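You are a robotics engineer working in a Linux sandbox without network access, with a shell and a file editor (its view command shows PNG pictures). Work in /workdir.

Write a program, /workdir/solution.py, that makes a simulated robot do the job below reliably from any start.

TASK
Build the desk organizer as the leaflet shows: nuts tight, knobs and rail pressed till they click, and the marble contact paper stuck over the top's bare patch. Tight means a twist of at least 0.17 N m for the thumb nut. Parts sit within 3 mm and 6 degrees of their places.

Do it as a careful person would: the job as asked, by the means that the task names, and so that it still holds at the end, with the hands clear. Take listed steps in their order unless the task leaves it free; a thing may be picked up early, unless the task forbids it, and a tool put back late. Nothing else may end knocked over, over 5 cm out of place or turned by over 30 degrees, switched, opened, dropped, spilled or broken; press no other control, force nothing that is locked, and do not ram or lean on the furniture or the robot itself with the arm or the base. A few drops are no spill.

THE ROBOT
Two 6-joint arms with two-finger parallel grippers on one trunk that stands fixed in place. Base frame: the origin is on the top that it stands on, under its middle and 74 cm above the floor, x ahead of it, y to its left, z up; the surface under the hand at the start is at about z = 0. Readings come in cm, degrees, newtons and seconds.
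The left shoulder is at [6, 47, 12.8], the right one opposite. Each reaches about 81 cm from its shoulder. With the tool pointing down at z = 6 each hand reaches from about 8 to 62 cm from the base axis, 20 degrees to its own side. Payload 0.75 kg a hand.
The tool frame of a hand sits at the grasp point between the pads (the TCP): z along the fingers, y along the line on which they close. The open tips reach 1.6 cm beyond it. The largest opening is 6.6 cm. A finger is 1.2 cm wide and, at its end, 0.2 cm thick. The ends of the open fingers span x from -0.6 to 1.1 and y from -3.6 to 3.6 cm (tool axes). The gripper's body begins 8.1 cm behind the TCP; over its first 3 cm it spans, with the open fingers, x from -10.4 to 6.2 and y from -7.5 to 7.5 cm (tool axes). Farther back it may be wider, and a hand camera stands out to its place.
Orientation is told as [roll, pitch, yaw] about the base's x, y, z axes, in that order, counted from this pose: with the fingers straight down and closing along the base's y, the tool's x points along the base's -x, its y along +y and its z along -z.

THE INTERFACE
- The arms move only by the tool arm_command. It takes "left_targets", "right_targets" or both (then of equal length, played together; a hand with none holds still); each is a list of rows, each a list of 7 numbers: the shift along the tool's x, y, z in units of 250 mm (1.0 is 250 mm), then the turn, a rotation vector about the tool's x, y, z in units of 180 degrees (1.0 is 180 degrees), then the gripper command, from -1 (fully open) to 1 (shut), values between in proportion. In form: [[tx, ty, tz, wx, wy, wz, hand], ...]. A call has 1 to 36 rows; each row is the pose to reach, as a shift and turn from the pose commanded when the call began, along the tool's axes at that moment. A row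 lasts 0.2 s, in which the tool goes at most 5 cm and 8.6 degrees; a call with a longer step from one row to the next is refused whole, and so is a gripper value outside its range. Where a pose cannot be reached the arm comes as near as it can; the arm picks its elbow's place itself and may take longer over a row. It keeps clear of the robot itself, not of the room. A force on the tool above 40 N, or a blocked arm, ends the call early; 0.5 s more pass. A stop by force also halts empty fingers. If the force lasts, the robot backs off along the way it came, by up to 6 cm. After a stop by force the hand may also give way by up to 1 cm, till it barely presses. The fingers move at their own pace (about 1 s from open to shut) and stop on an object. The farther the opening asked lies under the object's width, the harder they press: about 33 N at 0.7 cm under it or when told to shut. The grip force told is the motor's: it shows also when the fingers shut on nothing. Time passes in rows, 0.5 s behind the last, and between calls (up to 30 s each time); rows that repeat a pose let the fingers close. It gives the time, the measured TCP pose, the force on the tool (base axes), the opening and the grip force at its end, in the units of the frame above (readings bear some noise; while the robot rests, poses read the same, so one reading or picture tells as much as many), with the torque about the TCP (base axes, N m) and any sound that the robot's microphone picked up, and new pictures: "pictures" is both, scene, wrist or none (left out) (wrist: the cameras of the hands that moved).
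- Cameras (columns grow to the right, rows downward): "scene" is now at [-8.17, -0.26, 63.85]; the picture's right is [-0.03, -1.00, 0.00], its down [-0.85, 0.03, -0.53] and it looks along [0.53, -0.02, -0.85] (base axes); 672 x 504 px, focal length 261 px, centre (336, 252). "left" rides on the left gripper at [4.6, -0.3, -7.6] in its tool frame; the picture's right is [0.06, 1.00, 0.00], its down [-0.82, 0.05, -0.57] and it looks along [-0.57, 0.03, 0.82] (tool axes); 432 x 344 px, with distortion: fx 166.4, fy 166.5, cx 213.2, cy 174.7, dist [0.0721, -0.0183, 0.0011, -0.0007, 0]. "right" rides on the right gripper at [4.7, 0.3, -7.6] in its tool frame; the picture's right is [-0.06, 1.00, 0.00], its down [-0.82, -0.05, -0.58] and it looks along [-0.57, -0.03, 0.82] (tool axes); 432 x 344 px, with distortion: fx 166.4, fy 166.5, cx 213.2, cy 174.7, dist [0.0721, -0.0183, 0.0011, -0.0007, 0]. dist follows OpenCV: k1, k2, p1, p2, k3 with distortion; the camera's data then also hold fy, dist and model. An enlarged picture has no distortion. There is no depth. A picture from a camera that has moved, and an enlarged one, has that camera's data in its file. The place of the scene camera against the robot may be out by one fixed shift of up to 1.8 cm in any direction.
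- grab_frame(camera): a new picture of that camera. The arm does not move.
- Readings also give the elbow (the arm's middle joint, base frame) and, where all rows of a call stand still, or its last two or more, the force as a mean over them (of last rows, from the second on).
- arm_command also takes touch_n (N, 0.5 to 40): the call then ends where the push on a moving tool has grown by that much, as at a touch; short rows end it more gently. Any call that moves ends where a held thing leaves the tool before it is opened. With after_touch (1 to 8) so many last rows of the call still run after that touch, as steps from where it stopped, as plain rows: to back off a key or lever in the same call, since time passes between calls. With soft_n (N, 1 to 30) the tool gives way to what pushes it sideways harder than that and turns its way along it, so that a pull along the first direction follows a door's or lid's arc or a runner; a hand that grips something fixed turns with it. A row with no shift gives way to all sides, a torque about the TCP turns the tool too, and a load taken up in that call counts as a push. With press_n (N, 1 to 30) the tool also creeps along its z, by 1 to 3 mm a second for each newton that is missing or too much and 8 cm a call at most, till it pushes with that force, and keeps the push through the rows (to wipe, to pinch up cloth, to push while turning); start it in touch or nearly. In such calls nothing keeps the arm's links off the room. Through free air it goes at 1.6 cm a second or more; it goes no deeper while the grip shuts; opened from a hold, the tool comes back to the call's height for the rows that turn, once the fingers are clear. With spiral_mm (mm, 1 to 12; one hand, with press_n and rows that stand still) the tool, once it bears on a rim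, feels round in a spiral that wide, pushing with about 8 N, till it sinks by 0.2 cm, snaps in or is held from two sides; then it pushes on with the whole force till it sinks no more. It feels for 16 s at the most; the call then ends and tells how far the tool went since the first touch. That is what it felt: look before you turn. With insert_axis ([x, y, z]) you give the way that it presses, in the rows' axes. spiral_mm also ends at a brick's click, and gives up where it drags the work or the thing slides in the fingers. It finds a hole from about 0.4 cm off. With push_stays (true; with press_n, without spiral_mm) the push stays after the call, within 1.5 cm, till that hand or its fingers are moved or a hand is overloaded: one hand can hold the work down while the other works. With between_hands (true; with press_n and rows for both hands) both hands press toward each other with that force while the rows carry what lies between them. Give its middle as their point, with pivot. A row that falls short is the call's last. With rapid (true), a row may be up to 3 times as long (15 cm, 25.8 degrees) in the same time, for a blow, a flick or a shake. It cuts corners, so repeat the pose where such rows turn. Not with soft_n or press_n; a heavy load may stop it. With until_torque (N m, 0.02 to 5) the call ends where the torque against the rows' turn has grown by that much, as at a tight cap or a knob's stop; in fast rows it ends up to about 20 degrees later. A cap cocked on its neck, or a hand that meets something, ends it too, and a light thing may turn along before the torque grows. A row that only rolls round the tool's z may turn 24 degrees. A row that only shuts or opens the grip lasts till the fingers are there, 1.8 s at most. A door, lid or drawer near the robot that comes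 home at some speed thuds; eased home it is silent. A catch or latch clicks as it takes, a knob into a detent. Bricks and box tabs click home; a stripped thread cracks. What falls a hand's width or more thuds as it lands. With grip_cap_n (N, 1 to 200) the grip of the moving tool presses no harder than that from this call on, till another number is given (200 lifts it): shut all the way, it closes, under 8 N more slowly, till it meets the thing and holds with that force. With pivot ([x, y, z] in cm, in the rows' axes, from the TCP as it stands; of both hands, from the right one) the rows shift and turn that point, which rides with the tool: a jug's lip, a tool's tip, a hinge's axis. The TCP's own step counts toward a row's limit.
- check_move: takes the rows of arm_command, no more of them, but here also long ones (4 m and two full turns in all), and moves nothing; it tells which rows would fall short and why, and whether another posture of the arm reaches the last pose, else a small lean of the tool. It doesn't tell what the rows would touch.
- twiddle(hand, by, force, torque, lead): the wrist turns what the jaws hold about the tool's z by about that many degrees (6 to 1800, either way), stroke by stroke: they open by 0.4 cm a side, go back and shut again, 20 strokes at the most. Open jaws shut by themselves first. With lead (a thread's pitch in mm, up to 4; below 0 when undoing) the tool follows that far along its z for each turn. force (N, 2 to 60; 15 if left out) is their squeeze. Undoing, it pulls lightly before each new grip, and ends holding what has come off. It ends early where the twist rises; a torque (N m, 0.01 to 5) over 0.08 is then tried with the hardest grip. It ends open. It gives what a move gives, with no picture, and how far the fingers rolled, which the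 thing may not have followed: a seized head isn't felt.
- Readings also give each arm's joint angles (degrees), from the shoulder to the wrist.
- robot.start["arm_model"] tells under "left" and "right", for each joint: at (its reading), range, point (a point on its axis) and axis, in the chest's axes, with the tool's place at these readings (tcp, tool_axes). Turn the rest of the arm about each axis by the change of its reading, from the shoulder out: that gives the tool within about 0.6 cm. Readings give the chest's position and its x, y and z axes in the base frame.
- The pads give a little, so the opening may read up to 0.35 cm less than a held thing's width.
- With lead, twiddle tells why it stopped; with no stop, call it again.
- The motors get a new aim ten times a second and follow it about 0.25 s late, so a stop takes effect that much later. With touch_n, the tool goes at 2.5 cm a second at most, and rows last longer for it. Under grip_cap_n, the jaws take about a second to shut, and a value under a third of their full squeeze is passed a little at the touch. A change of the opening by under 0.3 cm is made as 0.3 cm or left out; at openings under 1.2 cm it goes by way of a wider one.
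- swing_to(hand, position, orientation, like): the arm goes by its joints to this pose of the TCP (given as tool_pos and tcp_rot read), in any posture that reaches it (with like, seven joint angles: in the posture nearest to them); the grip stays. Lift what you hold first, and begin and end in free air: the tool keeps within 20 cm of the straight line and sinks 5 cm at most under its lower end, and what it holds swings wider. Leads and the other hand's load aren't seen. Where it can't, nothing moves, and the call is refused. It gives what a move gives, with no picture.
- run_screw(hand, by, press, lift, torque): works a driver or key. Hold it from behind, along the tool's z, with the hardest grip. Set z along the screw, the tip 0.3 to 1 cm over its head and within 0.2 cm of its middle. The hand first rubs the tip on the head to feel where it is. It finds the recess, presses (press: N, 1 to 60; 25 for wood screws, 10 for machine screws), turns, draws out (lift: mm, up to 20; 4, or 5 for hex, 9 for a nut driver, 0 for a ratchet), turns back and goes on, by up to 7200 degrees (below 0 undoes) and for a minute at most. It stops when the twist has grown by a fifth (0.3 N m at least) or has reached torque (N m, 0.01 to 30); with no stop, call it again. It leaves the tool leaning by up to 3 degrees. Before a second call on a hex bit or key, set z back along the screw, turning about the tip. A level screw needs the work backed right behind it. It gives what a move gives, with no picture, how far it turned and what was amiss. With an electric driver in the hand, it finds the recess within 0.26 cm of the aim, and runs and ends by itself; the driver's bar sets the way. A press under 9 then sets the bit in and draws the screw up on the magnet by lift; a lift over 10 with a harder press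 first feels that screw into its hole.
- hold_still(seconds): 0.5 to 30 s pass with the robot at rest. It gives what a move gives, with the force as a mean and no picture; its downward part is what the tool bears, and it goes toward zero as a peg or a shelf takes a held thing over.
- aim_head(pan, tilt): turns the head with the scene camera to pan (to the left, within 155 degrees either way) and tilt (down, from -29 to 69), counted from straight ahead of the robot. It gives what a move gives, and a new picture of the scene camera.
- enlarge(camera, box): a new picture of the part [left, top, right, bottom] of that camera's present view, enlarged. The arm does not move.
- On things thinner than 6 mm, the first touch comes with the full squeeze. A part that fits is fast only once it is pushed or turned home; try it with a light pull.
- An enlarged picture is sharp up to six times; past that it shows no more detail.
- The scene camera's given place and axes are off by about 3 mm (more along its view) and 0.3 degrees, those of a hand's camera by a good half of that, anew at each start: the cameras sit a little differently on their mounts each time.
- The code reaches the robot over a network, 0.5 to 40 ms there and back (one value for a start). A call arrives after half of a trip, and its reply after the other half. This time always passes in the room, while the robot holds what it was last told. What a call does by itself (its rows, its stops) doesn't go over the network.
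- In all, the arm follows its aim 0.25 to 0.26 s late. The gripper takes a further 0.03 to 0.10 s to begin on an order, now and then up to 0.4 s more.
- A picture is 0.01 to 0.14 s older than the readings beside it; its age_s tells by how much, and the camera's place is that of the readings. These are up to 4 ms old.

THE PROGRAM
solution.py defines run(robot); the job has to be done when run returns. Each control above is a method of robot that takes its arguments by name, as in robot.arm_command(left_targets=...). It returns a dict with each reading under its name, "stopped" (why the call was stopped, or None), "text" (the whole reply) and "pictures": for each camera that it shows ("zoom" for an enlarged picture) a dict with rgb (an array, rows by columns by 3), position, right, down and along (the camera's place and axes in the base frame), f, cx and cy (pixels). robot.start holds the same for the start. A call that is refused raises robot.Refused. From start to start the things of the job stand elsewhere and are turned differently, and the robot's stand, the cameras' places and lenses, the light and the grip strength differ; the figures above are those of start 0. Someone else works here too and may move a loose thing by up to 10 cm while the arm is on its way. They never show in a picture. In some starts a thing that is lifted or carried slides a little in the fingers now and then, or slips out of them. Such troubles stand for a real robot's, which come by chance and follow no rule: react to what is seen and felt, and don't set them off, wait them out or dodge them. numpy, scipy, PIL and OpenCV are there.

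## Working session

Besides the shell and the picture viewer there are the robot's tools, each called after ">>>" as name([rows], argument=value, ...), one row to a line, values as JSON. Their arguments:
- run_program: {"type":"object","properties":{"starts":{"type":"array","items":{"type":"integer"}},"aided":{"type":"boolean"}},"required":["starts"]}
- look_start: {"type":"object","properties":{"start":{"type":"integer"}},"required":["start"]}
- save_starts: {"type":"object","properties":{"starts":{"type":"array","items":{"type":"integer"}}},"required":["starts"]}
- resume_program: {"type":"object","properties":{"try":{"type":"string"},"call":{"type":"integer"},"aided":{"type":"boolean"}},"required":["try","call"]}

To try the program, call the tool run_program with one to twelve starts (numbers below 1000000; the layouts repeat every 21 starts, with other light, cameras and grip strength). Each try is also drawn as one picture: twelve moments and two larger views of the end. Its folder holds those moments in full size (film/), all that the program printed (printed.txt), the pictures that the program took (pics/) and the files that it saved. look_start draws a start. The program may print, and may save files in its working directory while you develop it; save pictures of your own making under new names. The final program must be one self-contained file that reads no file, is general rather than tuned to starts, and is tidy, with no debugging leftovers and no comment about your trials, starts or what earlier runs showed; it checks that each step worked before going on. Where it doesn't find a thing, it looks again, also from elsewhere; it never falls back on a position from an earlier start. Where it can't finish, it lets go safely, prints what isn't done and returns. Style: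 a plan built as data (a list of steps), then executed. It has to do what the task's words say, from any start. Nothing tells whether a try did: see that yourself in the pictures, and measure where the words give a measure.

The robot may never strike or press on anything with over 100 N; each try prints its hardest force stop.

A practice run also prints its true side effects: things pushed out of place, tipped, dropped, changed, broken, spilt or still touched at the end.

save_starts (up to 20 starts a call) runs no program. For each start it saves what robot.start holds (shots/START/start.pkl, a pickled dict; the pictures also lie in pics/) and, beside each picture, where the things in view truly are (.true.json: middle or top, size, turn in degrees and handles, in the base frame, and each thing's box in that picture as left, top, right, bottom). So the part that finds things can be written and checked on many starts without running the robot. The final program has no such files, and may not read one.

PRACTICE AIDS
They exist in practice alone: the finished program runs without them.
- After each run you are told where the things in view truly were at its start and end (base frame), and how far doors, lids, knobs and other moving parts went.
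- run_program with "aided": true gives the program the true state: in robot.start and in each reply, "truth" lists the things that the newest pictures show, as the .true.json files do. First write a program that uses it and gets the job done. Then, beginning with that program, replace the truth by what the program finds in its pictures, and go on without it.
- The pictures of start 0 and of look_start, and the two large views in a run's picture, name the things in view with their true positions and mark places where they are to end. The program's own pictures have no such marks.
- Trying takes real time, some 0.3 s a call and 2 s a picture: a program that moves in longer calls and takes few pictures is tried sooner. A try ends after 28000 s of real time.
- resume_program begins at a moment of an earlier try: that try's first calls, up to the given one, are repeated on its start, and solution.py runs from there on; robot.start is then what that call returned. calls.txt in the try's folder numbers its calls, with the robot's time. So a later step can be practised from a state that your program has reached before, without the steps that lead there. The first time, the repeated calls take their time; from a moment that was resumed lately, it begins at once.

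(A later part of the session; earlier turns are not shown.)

```bash
cd /workdir; cat src/h_steps.py
```

```text
from g_skills import *


# ----------------------------------------------------------------------------
# The steps of the leaflet.
# ----------------------------------------------------------------------------

TIGHT = 0.17
ROLL_FRICTION = 0.13


def survey(desk, _kind, _seat):
    """Finds the things on the desk, and calibrates the cameras and the arms on the base."""
    for arm in desk.arms:
        arm.swing(Arm.REST)
    desk.scene = desk.robot.aim_head(pan=0, tilt=55)["pictures"]["scene"]
    desk.parts = [desk.base]
    view = desk.overview()
    find_base(desk, view)
    desk.calibrate([])
    view.pose = desk.scene_pose()
    hunt(desk, view, [None], THINGS)
    desk.fixtures += [(pose(bag.pose[:3, 3]) @ place, half) for bag in desk.of_kind("bag") for place, half in SURROUNDINGS]
    desk.calibrate(desk.arms)
    if not desk.measure([desk.look(desk.base.corners())], {desk.base: 0.2}, 0.75):
        raise Trouble("the base has moved")


def best_base_pose(desk):
    """Where the base had best stand so that the arms can bring every part to it."""
    model = copy.copy(desk)
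    model.base, roof = Part("base", desk.base.pose), Part("top", np.eye(4), TOP_SEAT)
    model.parts = furniture = desk.of_kind(*FURNITURE)
    places, halves = zip(*model.blocks(), *desk.fixtures)
    jobs = [(step, part, all_stops(model, part, take_site(part), desk.arms, 9.0))
            for step in PLAN if step.bring in (fit_wall, fit_top, lay_paper, fit_rail) for part in desk.of_kind(step.kind)[:1]]

    def guess(T):
        room = distances(desk.base.corners(T), places, halves).min()
        return norm([(T[0, 3] - 30) / 5, (T[1, 3] - 1) / 8]) + 2 * ramp(room, 2.5, 0) ** 2 + 30 * (room < 0.7)

    def trial(T):
        model.parts = [*furniture, model.base, roof]
        model.set_base(T)
        fronts = [all_stops(model, Part(step.kind, lifted(T, 99)), seat_site(step.kind, T @ step.seat), desk.arms, 0.0)
                  for step in PLAN if step.bring in (fit_drawer, fit_knob)]
        costs = [stops[0].cost / 2 if stops else 25 for stops in fronts]
        for step, part, takes in jobs:
            model.parts = [*furniture, model.base] + [roof] * (step.kind not in PANELS)
            # The base creeps while the walls go in, and there is little room to spare for the top.
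            creeps = [flat_pose(k, 1.2, -1.5 * k) for k in (-1, 1)] if step.kind == "top" else spins(1)
            cost = max(direct_leg(model, part, takes, seat_site(step.kind, T @ creep @ step.seat))[0] for creep in creeps)
            costs.append(min(cost, 9 if step.kind == "rail" else 25))
        note('trial', T[:2, 3], yaw_of(T), np.array(costs))
        return sum(costs) + (0 if T is desk.base.pose else 4 + guess(T) / 2 + abs(yaw_of(T) + 90) / 20)

    options = [(trial(desk.base.pose) + 20 * (abs(wrap(yaw_of(desk.base.pose) + 70)) > 45), desk.base.pose)]
    for yaw in (-90, -75, -60, -45) if options[0][0] > 16 else ():
        T = min((flat_pose(x, y, yaw) for x in range(18, 35) for y in range(-12, 9)), key=guess)
        options.append((trial(T), T))
    return min(options, key=lambda option: option[0])[1]


def set_out_base(desk, kind, _seat):
    target = best_base_pose(desk)
    if target is not desk.base.pose:
        set_down(desk, *fetch(desk, kind, seat_site(kind, target)))
    desk.clear_view()
    if not desk.measure([desk.look(desk.base.corners(), border=2)], {desk.base: 1.5}):
        raise Trouble("the base is not where it was put")


def fit_wall(desk, kind, seat):
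    """Dips one corner into the slot, draws it against the slot's side and then its end, and lowers the other corner."""
    job = Fitting(desk, kind, desk.base, seat)
    arm, half = job.arm, SHAPES[kind].boxes[0][1]
    signs = np.array([-1 if apply(job.stop.hold.tool, PAD)[0] > 0.5 else 1, np.sign(job.stop.spin[1, 1]), 1])
    corner = half * signs * [1, 1, -1]

    def tipped(x, y, z, lean, dip):
        return (pose(signs * [x, y, z + SLOT_DEPTH]) @ turn_about(corner, EY, signs[0] * dip)
                @ turn_about(corner, EX, -signs[1] * lean))

    # The long back panel turns level in the fingers as it goes down, so there the hand keeps some of its dip.
    dip, (inset, slide, kept) = 4, (-0.3, 0.5, 0.0) if kind == "upright" else (-0.2, 0.55, 2.0)
    arm.move(job.tool(tipped(-0.45, inset, 1.5, WALL_LEAN, dip)), rest=1)
    job.watch(job.part.corners(shift(z=0.8)), job.place[:3, 1])
    for beyond, farther in ((0.3, 0.0), (0.45, 0.3), (0.2, -0.1), (0.35, 0.5)):
        for doubt, height in ((1.3, 0.5), (0.3, 0.2)):
            job.look(doubt)
            job.line_up(tipped(-0.45, inset, height, WALL_LEAN, dip), 0.08, point=corner)
        job.line_up(tipped(-0.45, inset, -0.22, WALL_LEAN, dip), 0.15, 1.5, corner)
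        note('    way', 'dipped', (job.offset(corner) - SLOT_DEPTH * EZ) * signs)
        way = [(-0.45, beyond, -0.5, WALL_LEAN, dip)] * 2 + [(-0.45, 0.15, -0.6, 1, dip)]
        way += [(slide + farther, 0, -0.5, 0, dip), (slide + farther, 0, -0.6 - 0.1 * kept, 0, (dip + kept) / 2)]
        way += [(x, 0, z - 0.2 * kept, 0, kept) for x, z in ((0.3, -0.8), (0.1, -0.95), (0.1, -0.7))]
        for point in way:
            arm.move(job.tool(tipped(*point)), speed=2)
            note('    way', point, (job.offset(corner) - SLOT_DEPTH * EZ) * signs)
        desk.put(job.part, job.part.pose @ twist(twist_of(inv(job.part.pose) @ job.place) * [0, 0, 1, 0, 1, 0]))
        job.look(0.25, least=0.8)
        note('  down', job.offset(corner) * signs, job.offset(corner * [-1, 1, 1]) * signs)
        if max(job.offset(corner * [k, 1, 1])[2] for k in (-1, 1)) < 0.35:
            return job.let_go()
        TRUTH(desk, kind)
        arm.move(lifted(arm.tool, 1.5), job.tool(tipped(-0.45, inset, 1.0, WALL_LEAN, dip)), rest=1, speed=4)
    raise Trouble(f"the {kind} does not go into its slot")


def dab(desk, top, spots, depth=0.4):
    """Presses the shut fingertips on these spots of the top, one after the other."""
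    middle = np.append(np.mean(spots, axis=0), 0.4)
    moves = [pose(top.pose[:3, :3] @ (np.append(spot, 0.4) - middle)) for spot in spots]
    stop = reach_for(desk, top, touches(middle, -EZ, (0, 12, 24)),
                     [pose(1.15 * move[:3, 3] + EZ) for move in sorted(moves, key=lambda move: -norm(move[:3, 3]))[:4]])
    desk.measure([desk.look(top.corners(), eye) for eye in (stop.arm, None)], {desk.base: 0.6} | ({top: 0.5} if top.seat[2, 3] > ROOF - 0.2 else {}))
    stop.arm.move(*(lifted(move @ top.pose @ stop.hold.tool, height) for move in moves
                    for height in (0.6, 0.6, -depth, -depth, 0.6)), stop.arm.exit, speed=9, rest=1)
    return [desk.look(top.corners(), eye) for eye in (stop.arm, None)]


def fit_top(desk, kind, seat):
    """Threads the top onto the studs, front edge down, and lets it slide off the fingers."""
    job = Fitting(desk, kind, desk.base, seat)
    job.arm.move(job.tool(shift(z=3.0) @ turn(EX, 8)), rest=1)
    job.watch(np.vstack([job.part.corners(shift(z=2.0)), desk.base.corners(inv(seat))]), job.place[:3, 0])
    job.eyes = [job.helper, None] if job.helper in job.eyes else [None]
    job.look(1.3)
    for radius in (0.08, 0.25, 0.4):
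        job.line_up(shift(z=2.1) @ turn(EX, 8), 0.05, 0.3)
        job.look()
        job.line_up(shift(z=2.1) @ turn(EX, 8), 0.05, 0.3)
        circle = [pose(apply(spin, [radius, 0, 1.5])) @ turn(EX, 8) for spin in spins(8)]
        way = [shift(z=1.5) @ turn(EX, 8), *circle, shift(z=1.15) @ turn(EX, 10)]
        job.arm.move(*(job.tool(move) for move in way), speed=2)
        job.look(0.5)
        note('  studs', [job.offset(k * STUD_X * EX).round(2) for k in (-1, 1)])
        if max(job.offset(k * STUD_X * EX)[2] for k in (-1, 1)) < 1.6:
            return job.let_go(shift(z=0.4))
        job.arm.move(lifted(job.arm.tool, 1.2), speed=3, rest=1)
        job.look(0.8)
    raise Trouble("the top does not go onto the studs")


def seat_top(desk, kind, seat):
    top = desk.seated(kind, seat)
    TRUTH(desk, kind)
    views = dab(desk, top, [(0, 2), (-5, 0), (5, 0)], 0.5 + (top.seat - seat)[2, 3])
    desk.put(top, desk.base.pose @ seat)
    desk.measure(views, {desk.base: 0.4, top: 0.4})


def regrip(arm, middle, angle):
    """Takes hold of a nut anew, with the wrist rolled to this angle."""
    if arm.width < 2.1:
        raise Trouble("the fingers came off the nut")
    arm.grip(NUT_HOLD.opening)
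    arm.roll(angle - arm.rolled)
    arm.settle(frame(middle, -EZ, arm.tool[:3, 1]), np.zeros(3), tolerance(EZ, 0.1, 0.15, 1.5), 3)
    if arm.grip(0.0) < 2.1:
        raise Trouble("the fingers missed the nut")


def wind(arm, strokes):
    """Turns the nut between the fingers clockwise, in short bites once it resists. Tells whether it came up tight."""
    middle, free, bites = arm.tool[:3, 3].copy(), [ROLL_FRICTION] * 5, []
    for _ in range(strokes):
        regrip(arm, middle, 90 * (len(bites) % 2) - 160)
        middle[2] = max(middle[2] - 0.07, ROOF + NUT_HOLD.tool[2, 3] - 0.1)
        if bites:
            middle[:2] = arm.tool[:2, 3]
        while arm.rolled < 125:
            torque = arm.roll(21 if bites and bites[-1] > 1.5 * TIGHT else 39.5)[arm.name + "_torque"][2]
            friction = min(np.median(free), 1.25 * ROLL_FRICTION)
            if torque > friction + 0.7 * TIGHT:
                bites.append(torque - friction)
                note('  bite', arm.name, arm.rolled, np.median(free), bites[-1], arm.width, arm.tool[:3, 3] - middle, arm.heard)
                break
            free = [*free, torque][:13]
        if np.greater(bites, 1.15 * TIGHT).sum() >= 6:
            return True
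    return False


def start_nut(desk, kind, seat):
    """Sets a nut on its stud and runs it most of the way down; one nut tightened alone would lever the top up."""
    job = Fitting(desk, kind, desk.base, seat)
    job.hover(STUD_TOP - ROOF + 0.2, border=5)
    job.feel_in(STUD_TOP - ROOF, 0.3)
    job.release(shift(z=0.2))
    wind(job.arm, 5)
    job.let_go(shift(z=0.2))


def tighten_nuts(desk, kind, _seat):
    """Each hand takes a nut. While one turns, the other holds the organizer, with its long side turned away."""
    nuts, angles = sorted(desk.of_kind(kind), key=lambda nut: -nut.pose[1, 3]), {}
    for arm, nut, other in zip(desk.arms, nuts, nuts[::-1]):
        desk.put(nut, pose(nut.pose[:3, 3]))
        reach_for(desk, nut, [NUT_HOLD], arms=[arm])
        desk.measure([desk.look(nut.corners(), eye, 5) for eye in (arm, None)], {desk.base: 0.5, nut: 0.5})
        x, y, _ = apply(inv(arm.tool), other.pose[:3, 3])
        arm.hold, angles[arm] = NUT_HOLD, np.clip(wrap(arm.rolled + np.degrees(np.arctan2(y, x))), -155, 155)
        arm.roll(angles[arm] - arm.rolled)
        T = frame(apply(nut.pose, NUT_HOLD.tool[:3, 3]), -EZ, arm.tool[:3, 1])
        arm.exit = lifted(T, 3)
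        arm.move(T, speed=4)
        arm.settle(T, np.zeros(3), tolerance(EZ, 0.06, 0.1, 1.0))
        arm.grip(0.0)
    for arm, nut in zip(desk.arms, nuts):
        middle = np.append(arm.tool[:2, 3], ROOF + NUT_HOLD.tool[2, 3])
        if not nut.fast:
            if not wind(arm, 25):
                raise Trouble("a nut does not come up tight")
            nut.fast, nut.seat[2, 3] = True, ROOF
            regrip(arm, middle, angles[arm])
    for arm, nut in zip(desk.arms, nuts):
        let_go(desk, arm, nut)


def lay_paper(desk, kind, seat):
    """Trails the sheet onto the top on its far edge, where the glue does not take, and keeps it in line while tipping it flat."""
    job = Fitting(desk, kind, desk.seated("top", TOP_SEAT), inv(TOP_SEAT) @ seat)
    arm = job.arm
    job.part.grasp = inv(lifted(job.stop.tool, -1.2)) @ job.place
    arm.move(*(job.tool(move) for move in TRAIL[::-1]), speed=6, rest=2)
    job.watch(job.part.corners(TRAIL[0]), EZ)
    job.eyes = [job.helper, None] if job.helper in job.eyes else [None]
    job.look(1.2)
    job.line_up(TRAIL[0], 0.05, 0.3, PAPER_EDGE)
    for angle in (13, 11, 9, 7, 5.2, 3.5):
        job.look()
        arm.take_stock()
        arm.move(job.tool(page(angle)), speed=1, rest=1)
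        note('   page', angle, job.offset(PAPER_EDGE), twist_of(inv(job.place) @ job.part.pose)[3:])
    for _ in range(3):
        job.look()
        if max(norm(job.offset(PAPER_EDGE + x * EX)[:2]) for x in (-7, 7)) < 0.17:
            break
        job.line_up(page(4), 0.05, 0.4, PAPER_EDGE)
    TRUTH(desk, kind)
    for angle in (1.5, -1.5):
        arm.take_stock()
        arm.move(job.tool(page(angle)), speed=0.6, rest=2)
        note('   page', angle, job.offset(PAPER_EDGE), twist_of(inv(job.place) @ job.part.pose)[3:])
    job.release()
    job.part.fast, job.host.shape = True, make_top()
    arm.opening, arm.exit = 1.2, None
    arm.move(lifted(arm.tool, 0.2), rest=3)
    arm.back_off(3.5)


def smooth_paper(desk, _kind, _seat):
    """Dabs the sheet down all over, from the middle outwards."""
    spots = [(side * x, PATCH_Y + y) for side in (-1, 1) for x in np.linspace(0.8, 7, 5) for y in (-1.8, 1.8)]
    dab(desk, desk.seated("top", TOP_SEAT), spots)


def fit_rail(desk, kind, seat):
    job = Fitting(desk, kind, desk.seated("top", TOP_SEAT), inv(TOP_SEAT) @ seat)
    job.hover(PEG + 0.2, angle=0.25)
    job.feel_in(PEG, 0.22, wiggle=0.6)
    job.part.fast = press(job.arm, PAD, -EZ, (8, 14))
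    job.let_go(shift(z=0.1))


def click_rail(desk, kind, seat):
    """The bar would slip in the fingers before the pegs click, so the shut tips press on its middle, crosswise."""
    rail = desk.seated(kind, seat)
    if rail.fast:
        return
    stop = reach_for(desk, rail, [hold for hold in touches([0, 0, 4.1], -EZ, (0, 12, 24)) if abs(hold.tool[1, 0]) > 0.97])
    arm, arm.heard = stop.arm, ""
    desk.measure([desk.look(rail.corners(), eye, 3) for eye in (arm, None)], {desk.base: 0.5, rail: 0.2})
    T = rail.pose @ stop.hold.tool
    arm.move(lifted(T, 0.5), speed=5)
    arm.settle(lifted(T, 0.3), TIP, tolerance(EZ, 0.07, 0.15, 1.5))
    arm.nudge(TIP, [-0.6 * EZ], tolerance(EZ, 0.03, 0.1, 2.0))
    rail.fast = press(arm, TIP, -EZ, (10, 17, 23, 28, 33, 38, 42))
    arm.back_off(3)
    if not rail.fast:
        raise Trouble("the rail did not click")
    desk.put(rail, desk.base.pose @ seat)


def fit_drawer(desk, kind, seat):
    """Steers one back corner into the bay, then the other, and slides the drawer in as far as the fingers allow."""
    job = Fitting(desk, kind, desk.base, seat)
    arm, corner = job.arm, np.array([3.5, 0, -4.85])
    arm.move(job.tool(shift(0, 0.5, 11.2)), rest=1)
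    job.watch(job.part.corners(shift(z=8)), EZ)
    job.look(0.8)

    def steered(x, z, yaw):
        return shift(x, 0.3, z) @ turn_about(corner, EY, yaw)

    job.line_up(steered(-0.45, 10.1, 5), 0.06, point=corner)
    job.look()
    entry = [steered(-0.45, 9.3, 5)] * 2 + [steered(0.4, 9.3, 5)] * 2 + [steered(0.3, 8.0, 3)]
    for way in (entry, [steered(0.05, 7.3, 0), inv(job.planned) @ job.stop.place]):
        arm.move(*(job.tool(move) for move in way), speed=3)
        job.look(0.6)
        if job.offset(corner)[2] > way[-1][2, 3] + 0.65:
            raise Trouble("the drawer caught on its bay")
    job.let_go(shift(z=job.offset()[2]))


def shut_drawer(desk, kind, seat):
    """Pushes with the fingertips: upright while the drawer is far out, then slanting to get under the top's edge."""
    drawer, outward = desk.seated(kind, seat), -desk.base.pose[:3, 1]
    for height, leans, short in ((0.2, (60, 70), 2.2), (-1.3, (40, 50, 60), -0.3)):
        out = (inv(seat) @ drawer.seat)[2, 3]
        if short > 0 and out < short + 1:
            continue
        way = [pose((max(short, 0) - out) * outward), pose(outward)]
        stop = reach_for(desk, drawer, touches([0, height, 4.85], -EZ, leans), way, lead=pose(outward))
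        desk.measure([desk.look(desk.base.corners(), eye) for eye in (stop.arm, None)], {desk.base: 0.5})
        T = desk.base.pose @ seat @ shift(z=short) @ stop.hold.tool
        stop.arm.move(pose(outward) @ drawer.pose @ stop.hold.tool, T, T, pose(outward) @ T, speed=4)
        stop.arm.back_off(3)
        desk.put(drawer, desk.base.pose @ seat @ shift(z=max(short + 0.3, 0)))


def fit_knob(desk, kind, seat):
    """Presses a knob into a drawer while the other hand holds the organizer down."""
    drawer, top = desk.seated("drawer", seat), desk.of_kind("top")[0]
    job = Fitting(desk, kind, drawer, shift(z=4.85 - PEG))
    job.hover(PEG + 0.25, angle=1.0)
    stop = reach_for(desk, top, touches([seat[0, 3] - MIDDLE, 0.5, 0.4], -EZ, (0, 15, 30)), arms=[job.helper])
    job.helper.move(lifted(stop.tool, -0.1), speed=3)
    job.helper.push(TIP, -42 * EZ)
    job.eyes = [job.arm, None, job.helper]
    job.look()
    job.line_up(shift(z=PEG + 0.2), 0.035, 1.0)
    job.feel_in(PEG, 0.2)
    job.part.fast = press(job.arm, job.part.grasp[:3, 3], -job.place[:3, 2], (6, 10, 14, 17, 20, 24, 28, 33))
    job.look()
    if not job.part.fast:
        raise Trouble("the knob did not click")
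    job.let_go()
    job.helper.move(job.helper.exit)


def fit_cup(desk, kind, seat):
    job = Fitting(desk, kind, desk.base, seat)
    job.hover(DECK - seat[2, 3] + 0.2)
    job.feel_in(DECK - seat[2, 3], 0.25)
    job.let_go()


# ----------------------------------------------------------------------------
# The plan, and its execution.
# ----------------------------------------------------------------------------

@dataclass
class Step:
    """bring takes a part of this kind to its seat on the base, finish does the rest; then it may be so many cm proud."""
    name: str
    kind: str = None
    seat: np.ndarray = None
    bring: object = None
    finish: object = None
    proud: float = 0.3


SIDES = (("left", -1), ("right", 1))
BAYS = [(side, shift(MIDDLE + 4 * k, -0.2, DECK + 2.35) @ turn(EX, 90)) for side, k in SIDES]
PLAN = [
    Step("look over the desk", finish=survey),
    Step("set out the base", "base", finish=set_out_base),
    *(Step(f"fit the {side} upright", "upright", flat_pose(MIDDLE + 8 * k, -0.4, -90 if k < 0 else 90, 3.8), fit_wall)
      for side, k in (("left", -1), ("middle", 0), ("right", 1))),
    Step("fit the back panel", "back", shift(MIDDLE, 4.9, 3.8), fit_wall),
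    Step("lay the top on", "top", TOP_SEAT, fit_top, seat_top),
    *(Step(f"start the {side} nut", "nut", shift(MIDDLE + k * STUD_X, 0, ROOF), start_nut, proud=1.2) for side, k in SIDES),
    Step("tighten the nuts", "nut", finish=tighten_nuts),
    Step("stick the paper over the patch", "paper", shift(MIDDLE, PATCH_Y, ROOF), lay_paper, smooth_paper),
    Step("press the rail in", "rail", shift(MIDDLE, RAIL_Y, ROOF - PEG), fit_rail, click_rail),
    *(Step(f"slide the {side} drawer in", "drawer", bay, fit_drawer, shut_drawer) for side, bay in BAYS),
    *(Step(f"press the {side} knob in", "knob", bay @ shift(z=4.85 - PEG), fit_knob) for side, bay in BAYS),
    Step("set the tall cup in", "tall cup", shift(12.5, 2.9, 1.0), fit_cup),
    Step("set the short cup in", "short cup", shift(12.5, -2.9, 1.0), fit_cup),
]


def misfit(part, seat):
    """How far a part is beside its seat and proud of it, and how much it is tilted."""
    off = inv(seat) @ part.seat
    return norm(off[:2, 3]), off[2, 3], angle_between(off[:3, 2], EZ)


def inspect(desk, step, proud):
    """Raises Trouble unless the step's part is seen in its seat. One that has missed it counts as loose again."""
    desk.clear_view()
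    part = desk.seated(step.kind, step.seat)
    believed, limits = part.seat, (0.3 if part.kind == "paper" else 0.45, proud, 3 + 10 * proud)
    views = [desk.look(part.corners(), border=6)]
    fine = desk.measure(views, {desk.base: 0.6, part: 0.5}) and np.less(misfit(part, step.seat), limits).all()
    note('  sits', part.kind, np.array(misfit(part, step.seat)), part.support)
    desk.put(part, desk.base.pose @ believed)
    if fine:
        return
    check_base(desk)
    views = [desk.look(part.corners(), border=6)]
    for arm in desk.nearest_arms(part.corners()):
        if desk.watch(arm, part.corners(), desk.base.pose[:3, 0 if part.kind == "upright" else 1]):
            views.append(desk.look(part.corners(), arm, 6))
            desk.retire(arm)
            break
    for seat, doubt in [(believed, 0.5)] + [(believed @ shift(z=out), 1.5) for out in (0, 2.5, 5)]:
        desk.put(part, desk.base.pose @ seat)
        if desk.measure(views, {desk.base: 0.6, part: doubt}):
            beside, above, tilt = misfit(part, step.seat)
            note('  sits2', part.kind, np.array(misfit(part, step.seat)), part.support)
            if np.less((beside, above, tilt), limits).all():
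                return
            if not part.fast and (beside > 0.6 or not step.finish):
                part.seat = None
            raise Trouble(f"the {part.kind} sits {10 * np.hypot(beside, above):.0f} mm and {tilt:.0f} degrees off its place")
    desk.put(part, desk.base.pose @ believed)
    if not part.fast:
        desk.parts.remove(part)
        find(desk, part.kind)
        desk.parts += [part] * (missing(desk, part.kind) > 0)
    raise Trouble(f"the {part.kind} is not to be seen in its place")


def perform(desk, step):
    if step.kind:
        check_desk(desk)
    if step.bring and not desk.seated(step.kind, step.seat):
        step.bring(desk, step.kind, step.seat)
    if step.bring and step.finish and not desk.seated(step.kind, step.seat).fast:
        inspect(desk, step, 8.0)
    if step.finish:
        step.finish(desk, step.kind, step.seat)
    if step.bring:
        inspect(desk, step, step.proud)


def withdraw(desk):
    """Takes both hands out of the work, with whatever they still hold."""
    for arm in desk.arms:
        with contextlib.suppress(Trouble, desk.robot.Refused):
            if arm.held and arm.grip(0.0) < arm.hold.width / 2 - 0.1:
                if arm.held is not desk.base:
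                    desk.parts.remove(arm.held)
                arm.held = None
            if not arm.held and arm.opening == 0 and arm.width > 0.2:
                arm.grip(min(arm.width + 1.2, OPEN))
            if arm.exit is not None:
                arm.move(arm.exit, speed=4)
    with contextlib.suppress(Trouble, desk.robot.Refused):
        desk.clear_view()


def attempt(desk, step):
    """Tries a step a few times, in other postures where there are any. Gives what was wrong in the end, or None."""
    for arm in desk.arms:
        arm.shunned = []
    for tries in itertools.count(1):
        desk.last_stop = None
        try:
            return perform(desk, step)
        except (Trouble, ValueError, desk.robot.Refused) as flaw:
            FAILED(desk, step, flaw)
            part = step.bring and desk.seated(step.kind, step.seat)
            if tries >= (2 if part and part.fast else 7):
                return flaw
            if desk.last_stop:
                desk.last_stop.arm.shunned += [desk.last_stop.q] * (5 if isinstance(flaw, OutOfReach) else 1)
        finally:
            withdraw(desk)


def empty_hands(desk):
    """Puts down whatever the hands still hold."""
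    for arm in desk.arms:
        if arm.held:
            with contextlib.suppress(Trouble, desk.robot.Refused):
                park(desk, arm.held, [])
            withdraw(desk)


def run(robot):
    desk = Desk(robot)
    for k, step in enumerate(PLAN):
        flaw = attempt(desk, step)
        if flaw:
            print(f"Not done: {step.name} ({flaw}).")
        if flaw and not (step.bring and desk.seated(step.kind, step.seat)):
            empty_hands(desk)
            for later in PLAN[k + 1:]:
                print(f"Not done: {later.name}.")
            return


def SNAP(*_):
    pass


TRUTH = FAILED = SNAP
```

```bash
cd /workdir; cat src/g_skills.py; cat dev/fake.py
```

```text
from f_plan import *


# ----------------------------------------------------------------------------
# Taking parts up, carrying them, and lining them up with their seats.
# ----------------------------------------------------------------------------

def approach(desk, stop, T, opening=None):
    """Travels to a pose in free air next to a stop; the hand returns there if anything goes wrong."""
    desk.last_stop, path = stop, stop.arm.follow([T], stop.q)
    if path is None:
        raise OutOfReach(f"the {stop.arm.name} arm does not reach that far")
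    desk.travel(stop.arm, path[-1], opening, rest=1)
    stop.arm.exit = T


def pick(desk, part, stop):
    arm, hold = stop.arm, stop.hold
    desk.put(part, stop.place)
    desk.retire(arm.partner)
    approach(desk, stop, stop.tool @ shift(z=-8 if part is desk.base else -3.5), min(hold.opening + 1.5, OPEN))
    if not desk.measure([desk.look(part.corners(), eye, 1.5) for eye in (arm, None)], {part: 1.0}):
        if part is not desk.base:
            desk.parts.remove(part)
            hunt(desk, desk.look(part.corners(), arm, 4), [arm, None], [part.kind])
        raise Trouble(f"the {part.kind} is not where it was")
    T = part.pose @ hold.tool
    arm.opening = hold.opening
    arm.move(T @ shift(z=-3), T, speed=6)
    arm.settle(T, PAD, tolerance(T[:3, 2], 0.08, 0.15, 0.7), 2)
    width = arm.grip(0.0)
    note('  gripped', part.kind, width, twist_of(inv(T) @ arm.tool))
    if abs(width - hold.width + 0.1) > 0.3:
        arm.grip(hold.opening)
        raise Trouble(f"the fingers missed the {part.kind}")
    part.grasp = twist(twist_of(inv(arm.tool) @ T) * [1, 0, 1, 0, 1, 0]) @ inv(hold.tool)
    if part is desk.base:
        part.grasp = turn_about(PAD, EX, -BASE_DROOP * hold.tool[1, 0]) @ part.grasp
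    part.seat, arm.held, arm.hold, arm.exit = None, part, hold, stop.way[-1] @ T
    arm.move(*(move @ T for move in stop.way), speed=6)


def let_go(desk, arm, part):
    """Opens the fingers, wider where there is room, and draws them back."""
    roomy = [opening for opening in np.minimum(arm.hold.opening + np.array([0.7, 1.4]), OPEN)
             if min(desk.clearances(arm, [arm.q], opening, but=[part]).values()) > 0.5]
    arm.held = arm.exit = None
    arm.grip(max(roomy, default=arm.hold.opening))
    arm.back_off(8 if part is desk.base else 3.5)


def set_down(desk, part, stop):
    arm = stop.arm
    approach(desk, stop, lifted(stop.tool, 7 if part is desk.base else 4))
    desk.measure([desk.look(part.corners(), eye, 1.5) for eye in (arm, None)], {part: 1.3})
    T = stop.place @ inv(part.grasp)
    arm.settle(lifted(T, 2), PAD, tolerance(EZ, 0.5, 0.5, 2), 2)
    arm.settle(lifted(T, 0.3), PAD, tolerance(EZ, 0.2, 0.1, 0.7), 3)
    arm.nudge(PAD, [-0.45 * EZ], tolerance(EZ, 0.03, 0.1, 0.7))
    let_go(desk, arm, part)
    desk.put(part, stop.place)


def work_space(place):
    """The box round the base, at this pose, that is to stay free of loose parts."""
    return place @ shift(y=-6), np.array([17.0, 15.0, 30.0])


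def present_hold(arm):
    """The hand's hold as it is after the part has slid in the fingers."""
    return arm.hold if arm.held.kind == "paper" else replace(arm.hold, tool=inv(arm.held.grasp))


def park(desk, part, avoid):
    """Puts a part, held or not, on a free spot outside these boxes."""
    arm = desk.holder(part)
    takes = [] if arm else [take for take in all_stops(desk, part, take_site(part), desk.arms, 4) if not take.blockers]
    for limit, spot, take in itertools.product((5, 25), free_spots(desk, part, [part.pose[:3, 3]], 20, avoid), takes[:10] or [None]):
        down = (take or arm) and best_stop(desk, take.arm if take else arm, part, take.hold if take else present_hold(arm), spot, limit)
        if down and not down.blockers:
            note('park', part.kind, part.pose[:2, 3], down.place[:2, 3])
            if take:
                pick(desk, part, take)
            return set_down(desk, part, down)
    raise Trouble(f"the {part.kind} cannot be put out of the way")


def fetch(desk, kind, site):
    """Gets a loose part of this kind into a hold in which it can be left at the site. Gives the part and that stop."""
    avoid = [work_space(site.places[0] if kind == "base" else desk.base.pose)]
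    for arm in desk.arms:
        if arm.held:
            fits = arm.held.kind == kind and arm.hold in site.holds
            leave = fits and best_stop(desk, arm, arm.held, present_hold(arm), site, 7.0 if kind in SMALL else 99.0)
            if leave and not leave.blockers:
                return arm.held, leave
            park(desk, arm.held, avoid)
    if not desk.loose(kind):
        find(desk, kind)
    for _ in range(8):
        astray = [part for part in desk.loose(kind) if gap(part.pose, site.places[0])[0] < 4]
        legs = [(*best_leg(desk, part, site), part) for part in astray or desk.loose(kind)]
        cost, take, leave, direct, part = min(legs, key=lambda leg: leg[0], default=[None] * 5)
        if take is None:
            desk.parts = [part for part in desk.parts if part is desk.base or part not in desk.loose(kind)]
            raise Trouble(f"no {kind} is in sight and within reach")
        note('leg', kind, direct, take.arm.name, cost, take.hold.cost, take.q, leave.q, [p.kind for p in take.blockers + leave.blockers])
        if take.blockers or leave.blockers:
            park(desk, (take.blockers + leave.blockers)[0], avoid + take.shadow() + leave.shadow())
            continue
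        pick(desk, part, take)
        if direct:
            return part, leave
        set_down(desk, part, leave)
    raise Trouble(f"the {kind} cannot be brought into a good hold")


def reach_for(desk, part, holds, way=(), arms=None, lead=np.eye(4)):
    """Brings an empty hand next to the easiest of these holds on a seated part, and gives that stop."""
    stops = all_stops(desk, part, Site([part.pose], list(way), holds, beside=bool(arms)), arms or desk.arms, 0.0)
    if not stops:
        raise Trouble(f"the {part.kind} is out of reach")
    stop = stops[0]
    note('reach', part.kind, stop.arm.name, stop.cost, stop.q, [p.kind for p in stop.blockers])
    if not arms:
        for blocker in stop.blockers:
            park(desk, blocker, [work_space(desk.base.pose), *stop.shadow()])
        desk.retire(stop.arm.partner)
    approach(desk, stop, lead @ stop.tool @ shift(z=-3), stop.hold.opening)
    return stop


def press(arm, point, way, forces):
    """Pushes harder and harder till a snap has been heard, and eases off. Tells whether it has."""
    for force in forces:
        if "snap" not in arm.heard:
            reply = arm.push(point, force * way)
            note('  press', force, arm.tool[:3, 3], reply[arm.name + '_contact_force'], arm.heard)
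    arm.push(point, 0 * way)
    return "snap" in arm.heard


class Fitting:
    """A part that is fetched and held before its seat on a host. Offsets count in the seat's axes."""

    def __init__(self, desk, kind, host, seat):
        site = seat_site(kind, host.pose @ seat)
        self.part, self.stop = fetch(desk, kind, site)
        self.desk, self.host, self.arm, self.seat = desk, host, self.stop.arm, seat @ self.stop.spin
        self.helper, self.eyes, self.planned, self.arm.heard = self.arm.partner, [self.arm, None], self.place, ""
        desk.retire(self.helper)
        approach(desk, self.stop, site.way[-1] @ self.stop.tool)

    @property
    def place(self):
        return self.host.pose @ self.seat

    def tool(self, offset=np.eye(4)):
        return self.place @ offset @ inv(self.part.grasp)

    def offset(self, point=(0, 0, 0)):
        return apply(inv(self.place) @ self.part.pose, point) - point

    def watch(self, points, side):
        """Lets the other hand look on as well, if it can."""
        self.focus = apply(self.place, points)
        if self.desk.watch(self.helper, self.focus, side, beside=self.stop.path[:3]):
            self.eyes[1] = self.helper

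    def look(self, doubt=0.3, border=3.5, least=FOUND):
        views = [self.desk.look(self.focus, eye, border) for eye in self.eyes]
        for doubt, least in ((doubt, least), (1.0, FOUND), (2.5, FOUND)):
            hosts = {self.host: 0.5 * doubt} if self.host.kind == "drawer" else {}
            if self.desk.measure(views, {self.desk.base: 0.5 * doubt, **hosts, self.part: doubt}, least):
                return note('  seen', twist_of(inv(self.place) @ self.part.pose))
        raise Trouble(f"the {self.part.kind} or its seat is not to be seen")

    def line_up(self, offset, across, angle=0.6, point=(0, 0, 0)):
        T = self.tool(offset)
        if gap(T, self.arm.tool)[0] > 0.35:
            self.arm.move(T, speed=5)
        self.arm.settle(T, apply(self.part.grasp, point), tolerance(self.place[:3, 2], across, 0.1, angle))
        note('  lined', twist_of(inv(self.place @ offset) @ self.part.pose))

    def hover(self, height, across=0.035, angle=0.6, border=3.5):
        """Holds the part that high over its seat, lined up by eye."""
        self.arm.move(self.tool(shift(z=height + 0.8)), rest=1)
        self.watch(self.part.corners(shift(z=height)), self.place[:3, 0] if self.part.kind == "rail" else self.arm.tool[:3, 1])
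        for doubt in (1.3, 0.3):
            self.look(doubt, border)
            self.line_up(shift(z=height), across, angle)

    def feel_in(self, rim, depth, wiggle=0.0):
        """Lowers the part along its z onto the rim of its hole and circles there till it has sunk by depth."""
        axes, tip = self.place[:3, :3], self.part.grasp[:3, 3]
        weights = tolerance(axes[:, 2], 0.03, 0.1, 0.3 if wiggle else 2.0)
        self.arm.nudge(tip, [axes[:, 2] * (rim - 0.5 - self.offset()[2])], weights)
        for radius in (0.2, 0.3, 0.4, 0.5):
            note('  feel', self.offset())
            if self.offset()[2] < rim - depth:
                break
            home = -self.offset() * [1, 1, 0] - 0.1 * EZ
            angles = np.radians(np.arange(0, 361, 45))
            circle = [np.append(axes @ (home + radius * np.array([np.cos(a), np.sin(a), 0])),
                                wiggle * np.sin(2 * a) * axes[:, 2]) for a in angles]
            self.arm.nudge(tip, circle + [axes @ home], weights)
        note('  felt', self.offset())
        if self.offset()[2] > rim - depth:
            raise Trouble(f"the {self.part.kind} did not find its way in")

    def release(self, offset=np.eye(4)):
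        """Notes that the part now rests on the organizer, this far from its seat."""
        self.arm.held = None
        self.part.seat = inv(self.desk.base.pose) @ self.place @ offset
        self.desk.set_base(self.desk.base.pose)

    def let_go(self, offset=np.eye(4)):
        self.release(offset)
        let_go(self.desk, self.arm, self.part)
# kinematic stand-in for the robot: checks planning on the saved layouts
import sys;sys.path.insert(0,'/workdir/dev')
from boot import *
import h_steps,g_skills,f_plan,e_survey
class Fake:
    class Refused(Exception): pass
    def __init__(s,n):
        s.start=pickle.load(open(f'/workdir/shots/{n}/start.pkl','rb'));s.t=0;s.state=dict(s.start)
    def set(s,arm,aim,near):
        s.aims[arm.name]=aim;q=arm.kin.nearest(aim,near)
        if q is None: print('UNREACHABLE aim');q=near
        q=q+arm.sag(q);T=arm.kin.forward(q);h=arm.name
        s.state.update({h+'_tool_pos':T[:3,3],h+'_tcp_rot':Rotation.from_matrix((T@TOOL_DOWN)[:3,:3]).as_euler('xyz',degrees=True),h+'_joint angles':np.insert(q,2,0),'text':'heard: snap','stopped':None})
    def arm_command(s,left_targets=None,right_targets=None,**k):
        arm=s.desk.left if left_targets else s.desk.right;rows=left_targets or right_targets;s.t+=.5+.2*len(rows)
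        s.set(arm,s.aims[arm.name]@twist(np.array(rows[-1][:6])*[25,25,25,180,180,180]),arm.goal)
        s.state[arm.name+'_grip_width']=max(arm.opening,s.w.get(arm.name,0) if arm.held or s.picking else 2.4 if any(f.name in('regrip','tighten_nuts','wind') for f in traceback.extract_stack()) else 0)
        s.state[arm.name+'_torque']=[0,0,.5 if any(f.name=='tighten_nuts' for f in traceback.extract_stack()) else .1]
        return s.state
    def swing_to(s,hand,position,orientation,like):
        s.set(getattr(s.desk,hand),pose(position,Rotation.from_euler('xyz',orientation,degrees=True).as_matrix())@TOOL_DOWN,np.array(like)[Kinematics.JOINTS]);return s.state
Arm.BAND=Arm.BAND*0
Desk.look=lambda *a,**k:None
Desk.measure=lambda *a:True
real=g_skills.pick
def fpick(desk,part,stop):
    r=desk.robot;r.picking=True;r.w[stop.arm.name]=stop.hold.width-.1
    try: real(desk,part,stop)
    finally: r.picking=False
g_skills.pick=fpick
EXTRA={0:('knob',53,30),4:('knob',55,-33),7:('nut',45,-25),12:('knob',53,-1)}
def make(n):
    r=Fake(n);desk=r.desk=Desk(r);r.aims={};r.w={};r.picking=False
    for a in desk.arms: a.swing(Arm.REST)
    desk.parts=pickle.load(open(f'/workdir/cache/parts{n}.pkl','rb'));desk.base=desk.parts[0]
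    rng=np.random.default_rng(n+100*int(os.environ.get('SEED',0)))
    for p in desk.parts*bool(int(os.environ.get('SEED',0))): p.pose=nudged(p.pose,on_desk(rng.normal(size=3)*[.5,.5,1]))
    if n in EXTRA and missing(desk,EXTRA[n][0]): desk.parts.append(Part(EXTRA[n][0],shift(*EXTRA[n][1:])))
    desk.fixtures += [(pose(bag.pose[:3, 3]) @ place, half) for bag in desk.of_kind("bag") for place, half in SURROUNDINGS]
    return desk
if __name__=='__main__':
    LAST=[];ras=f_plan.all_stops
    def fas(*a): LAST.append(a);return ras(*a)
    for m in (f_plan,g_skills,h_steps): m.all_stops=fas
    verbose='-v' in sys.argv
    for n in [int(a) for a in sys.argv[1:] if a.isdigit()]:
        log=[]
        def nt(*w):
            if verbose and not w[0].startswith(' '): print(*(np.round(x,1) if isinstance(x,(np.ndarray,float)) else x for x in w))
            if w[0]=='leg': log.append(f"{w[1][:4]}{'' if w[2] else '*'}{w[3][0].upper()}{w[4]:.0f}")
            if w[0]=='trial': log.append(f'<{w[1][0]:.0f},{w[1][1]:.0f},{w[2]:.0f}:{w[3].sum():.0f}>')
            if w[0]=='park': log.append('PARK:'+w[1])
            if w[0]=='reach': log.append(f"({w[2][0].upper()}{w[3]:.0f})")
        for m in (e_shop,g_skills,h_steps,f_plan): m.note=nt
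        desk=make(n);t0=time.process_time()
        for step in PLAN[1:]:
            t=time.process_time()
            try: perform(desk,step);desk.clear_view()
            except Exception as e:
                log.append(f'\n   !!{step.name}: {e} '+'>'.join(f'{f.name}:{f.lineno}' for f in traceback.extract_tb(e.__traceback__)[2:])+'\n')
                if not isinstance(e,(Trouble,ValueError)): break
                if '-w' in sys.argv:
                    import why
                    r=desk.robot;r.n=0;save(desk,f'/tmp/f{n}')
                    print('base',desk.base.pose[:2,3],[(p.kind,p.pose[:3,3].round(),round(yaw_of(p.pose))) for p in desk.loose(*SMALL) if p.kind==step.kind or p.kind in str(e)])
                    for a in LAST[-2:]*('reach' in str(e) and 'far' not in str(e)): print(a[1].kind,a[2].places[0][:3,3]);why.why(*a[:4],short=True)
                    break
                for a in desk.arms: a.held=None;a.swing(Arm.REST)
                if step.seat is not None and desk.loose(step.kind):
                    desk.loose(step.kind)[0].seat=step.seat;desk.set_base(desk.base.pose)
            if time.process_time()-t>6: log.append(f'[{time.process_time()-t:.0f}s]')
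        print(n,' '.join(l for l in log if not (l[-1] in '0123' and not l[-2].isdigit()) and not (l[0]=='(' and l[-2] in '0123')),f'sim {desk.robot.t:.0f} cpu {time.process_time()-t0:.0f}',flush=True)
```

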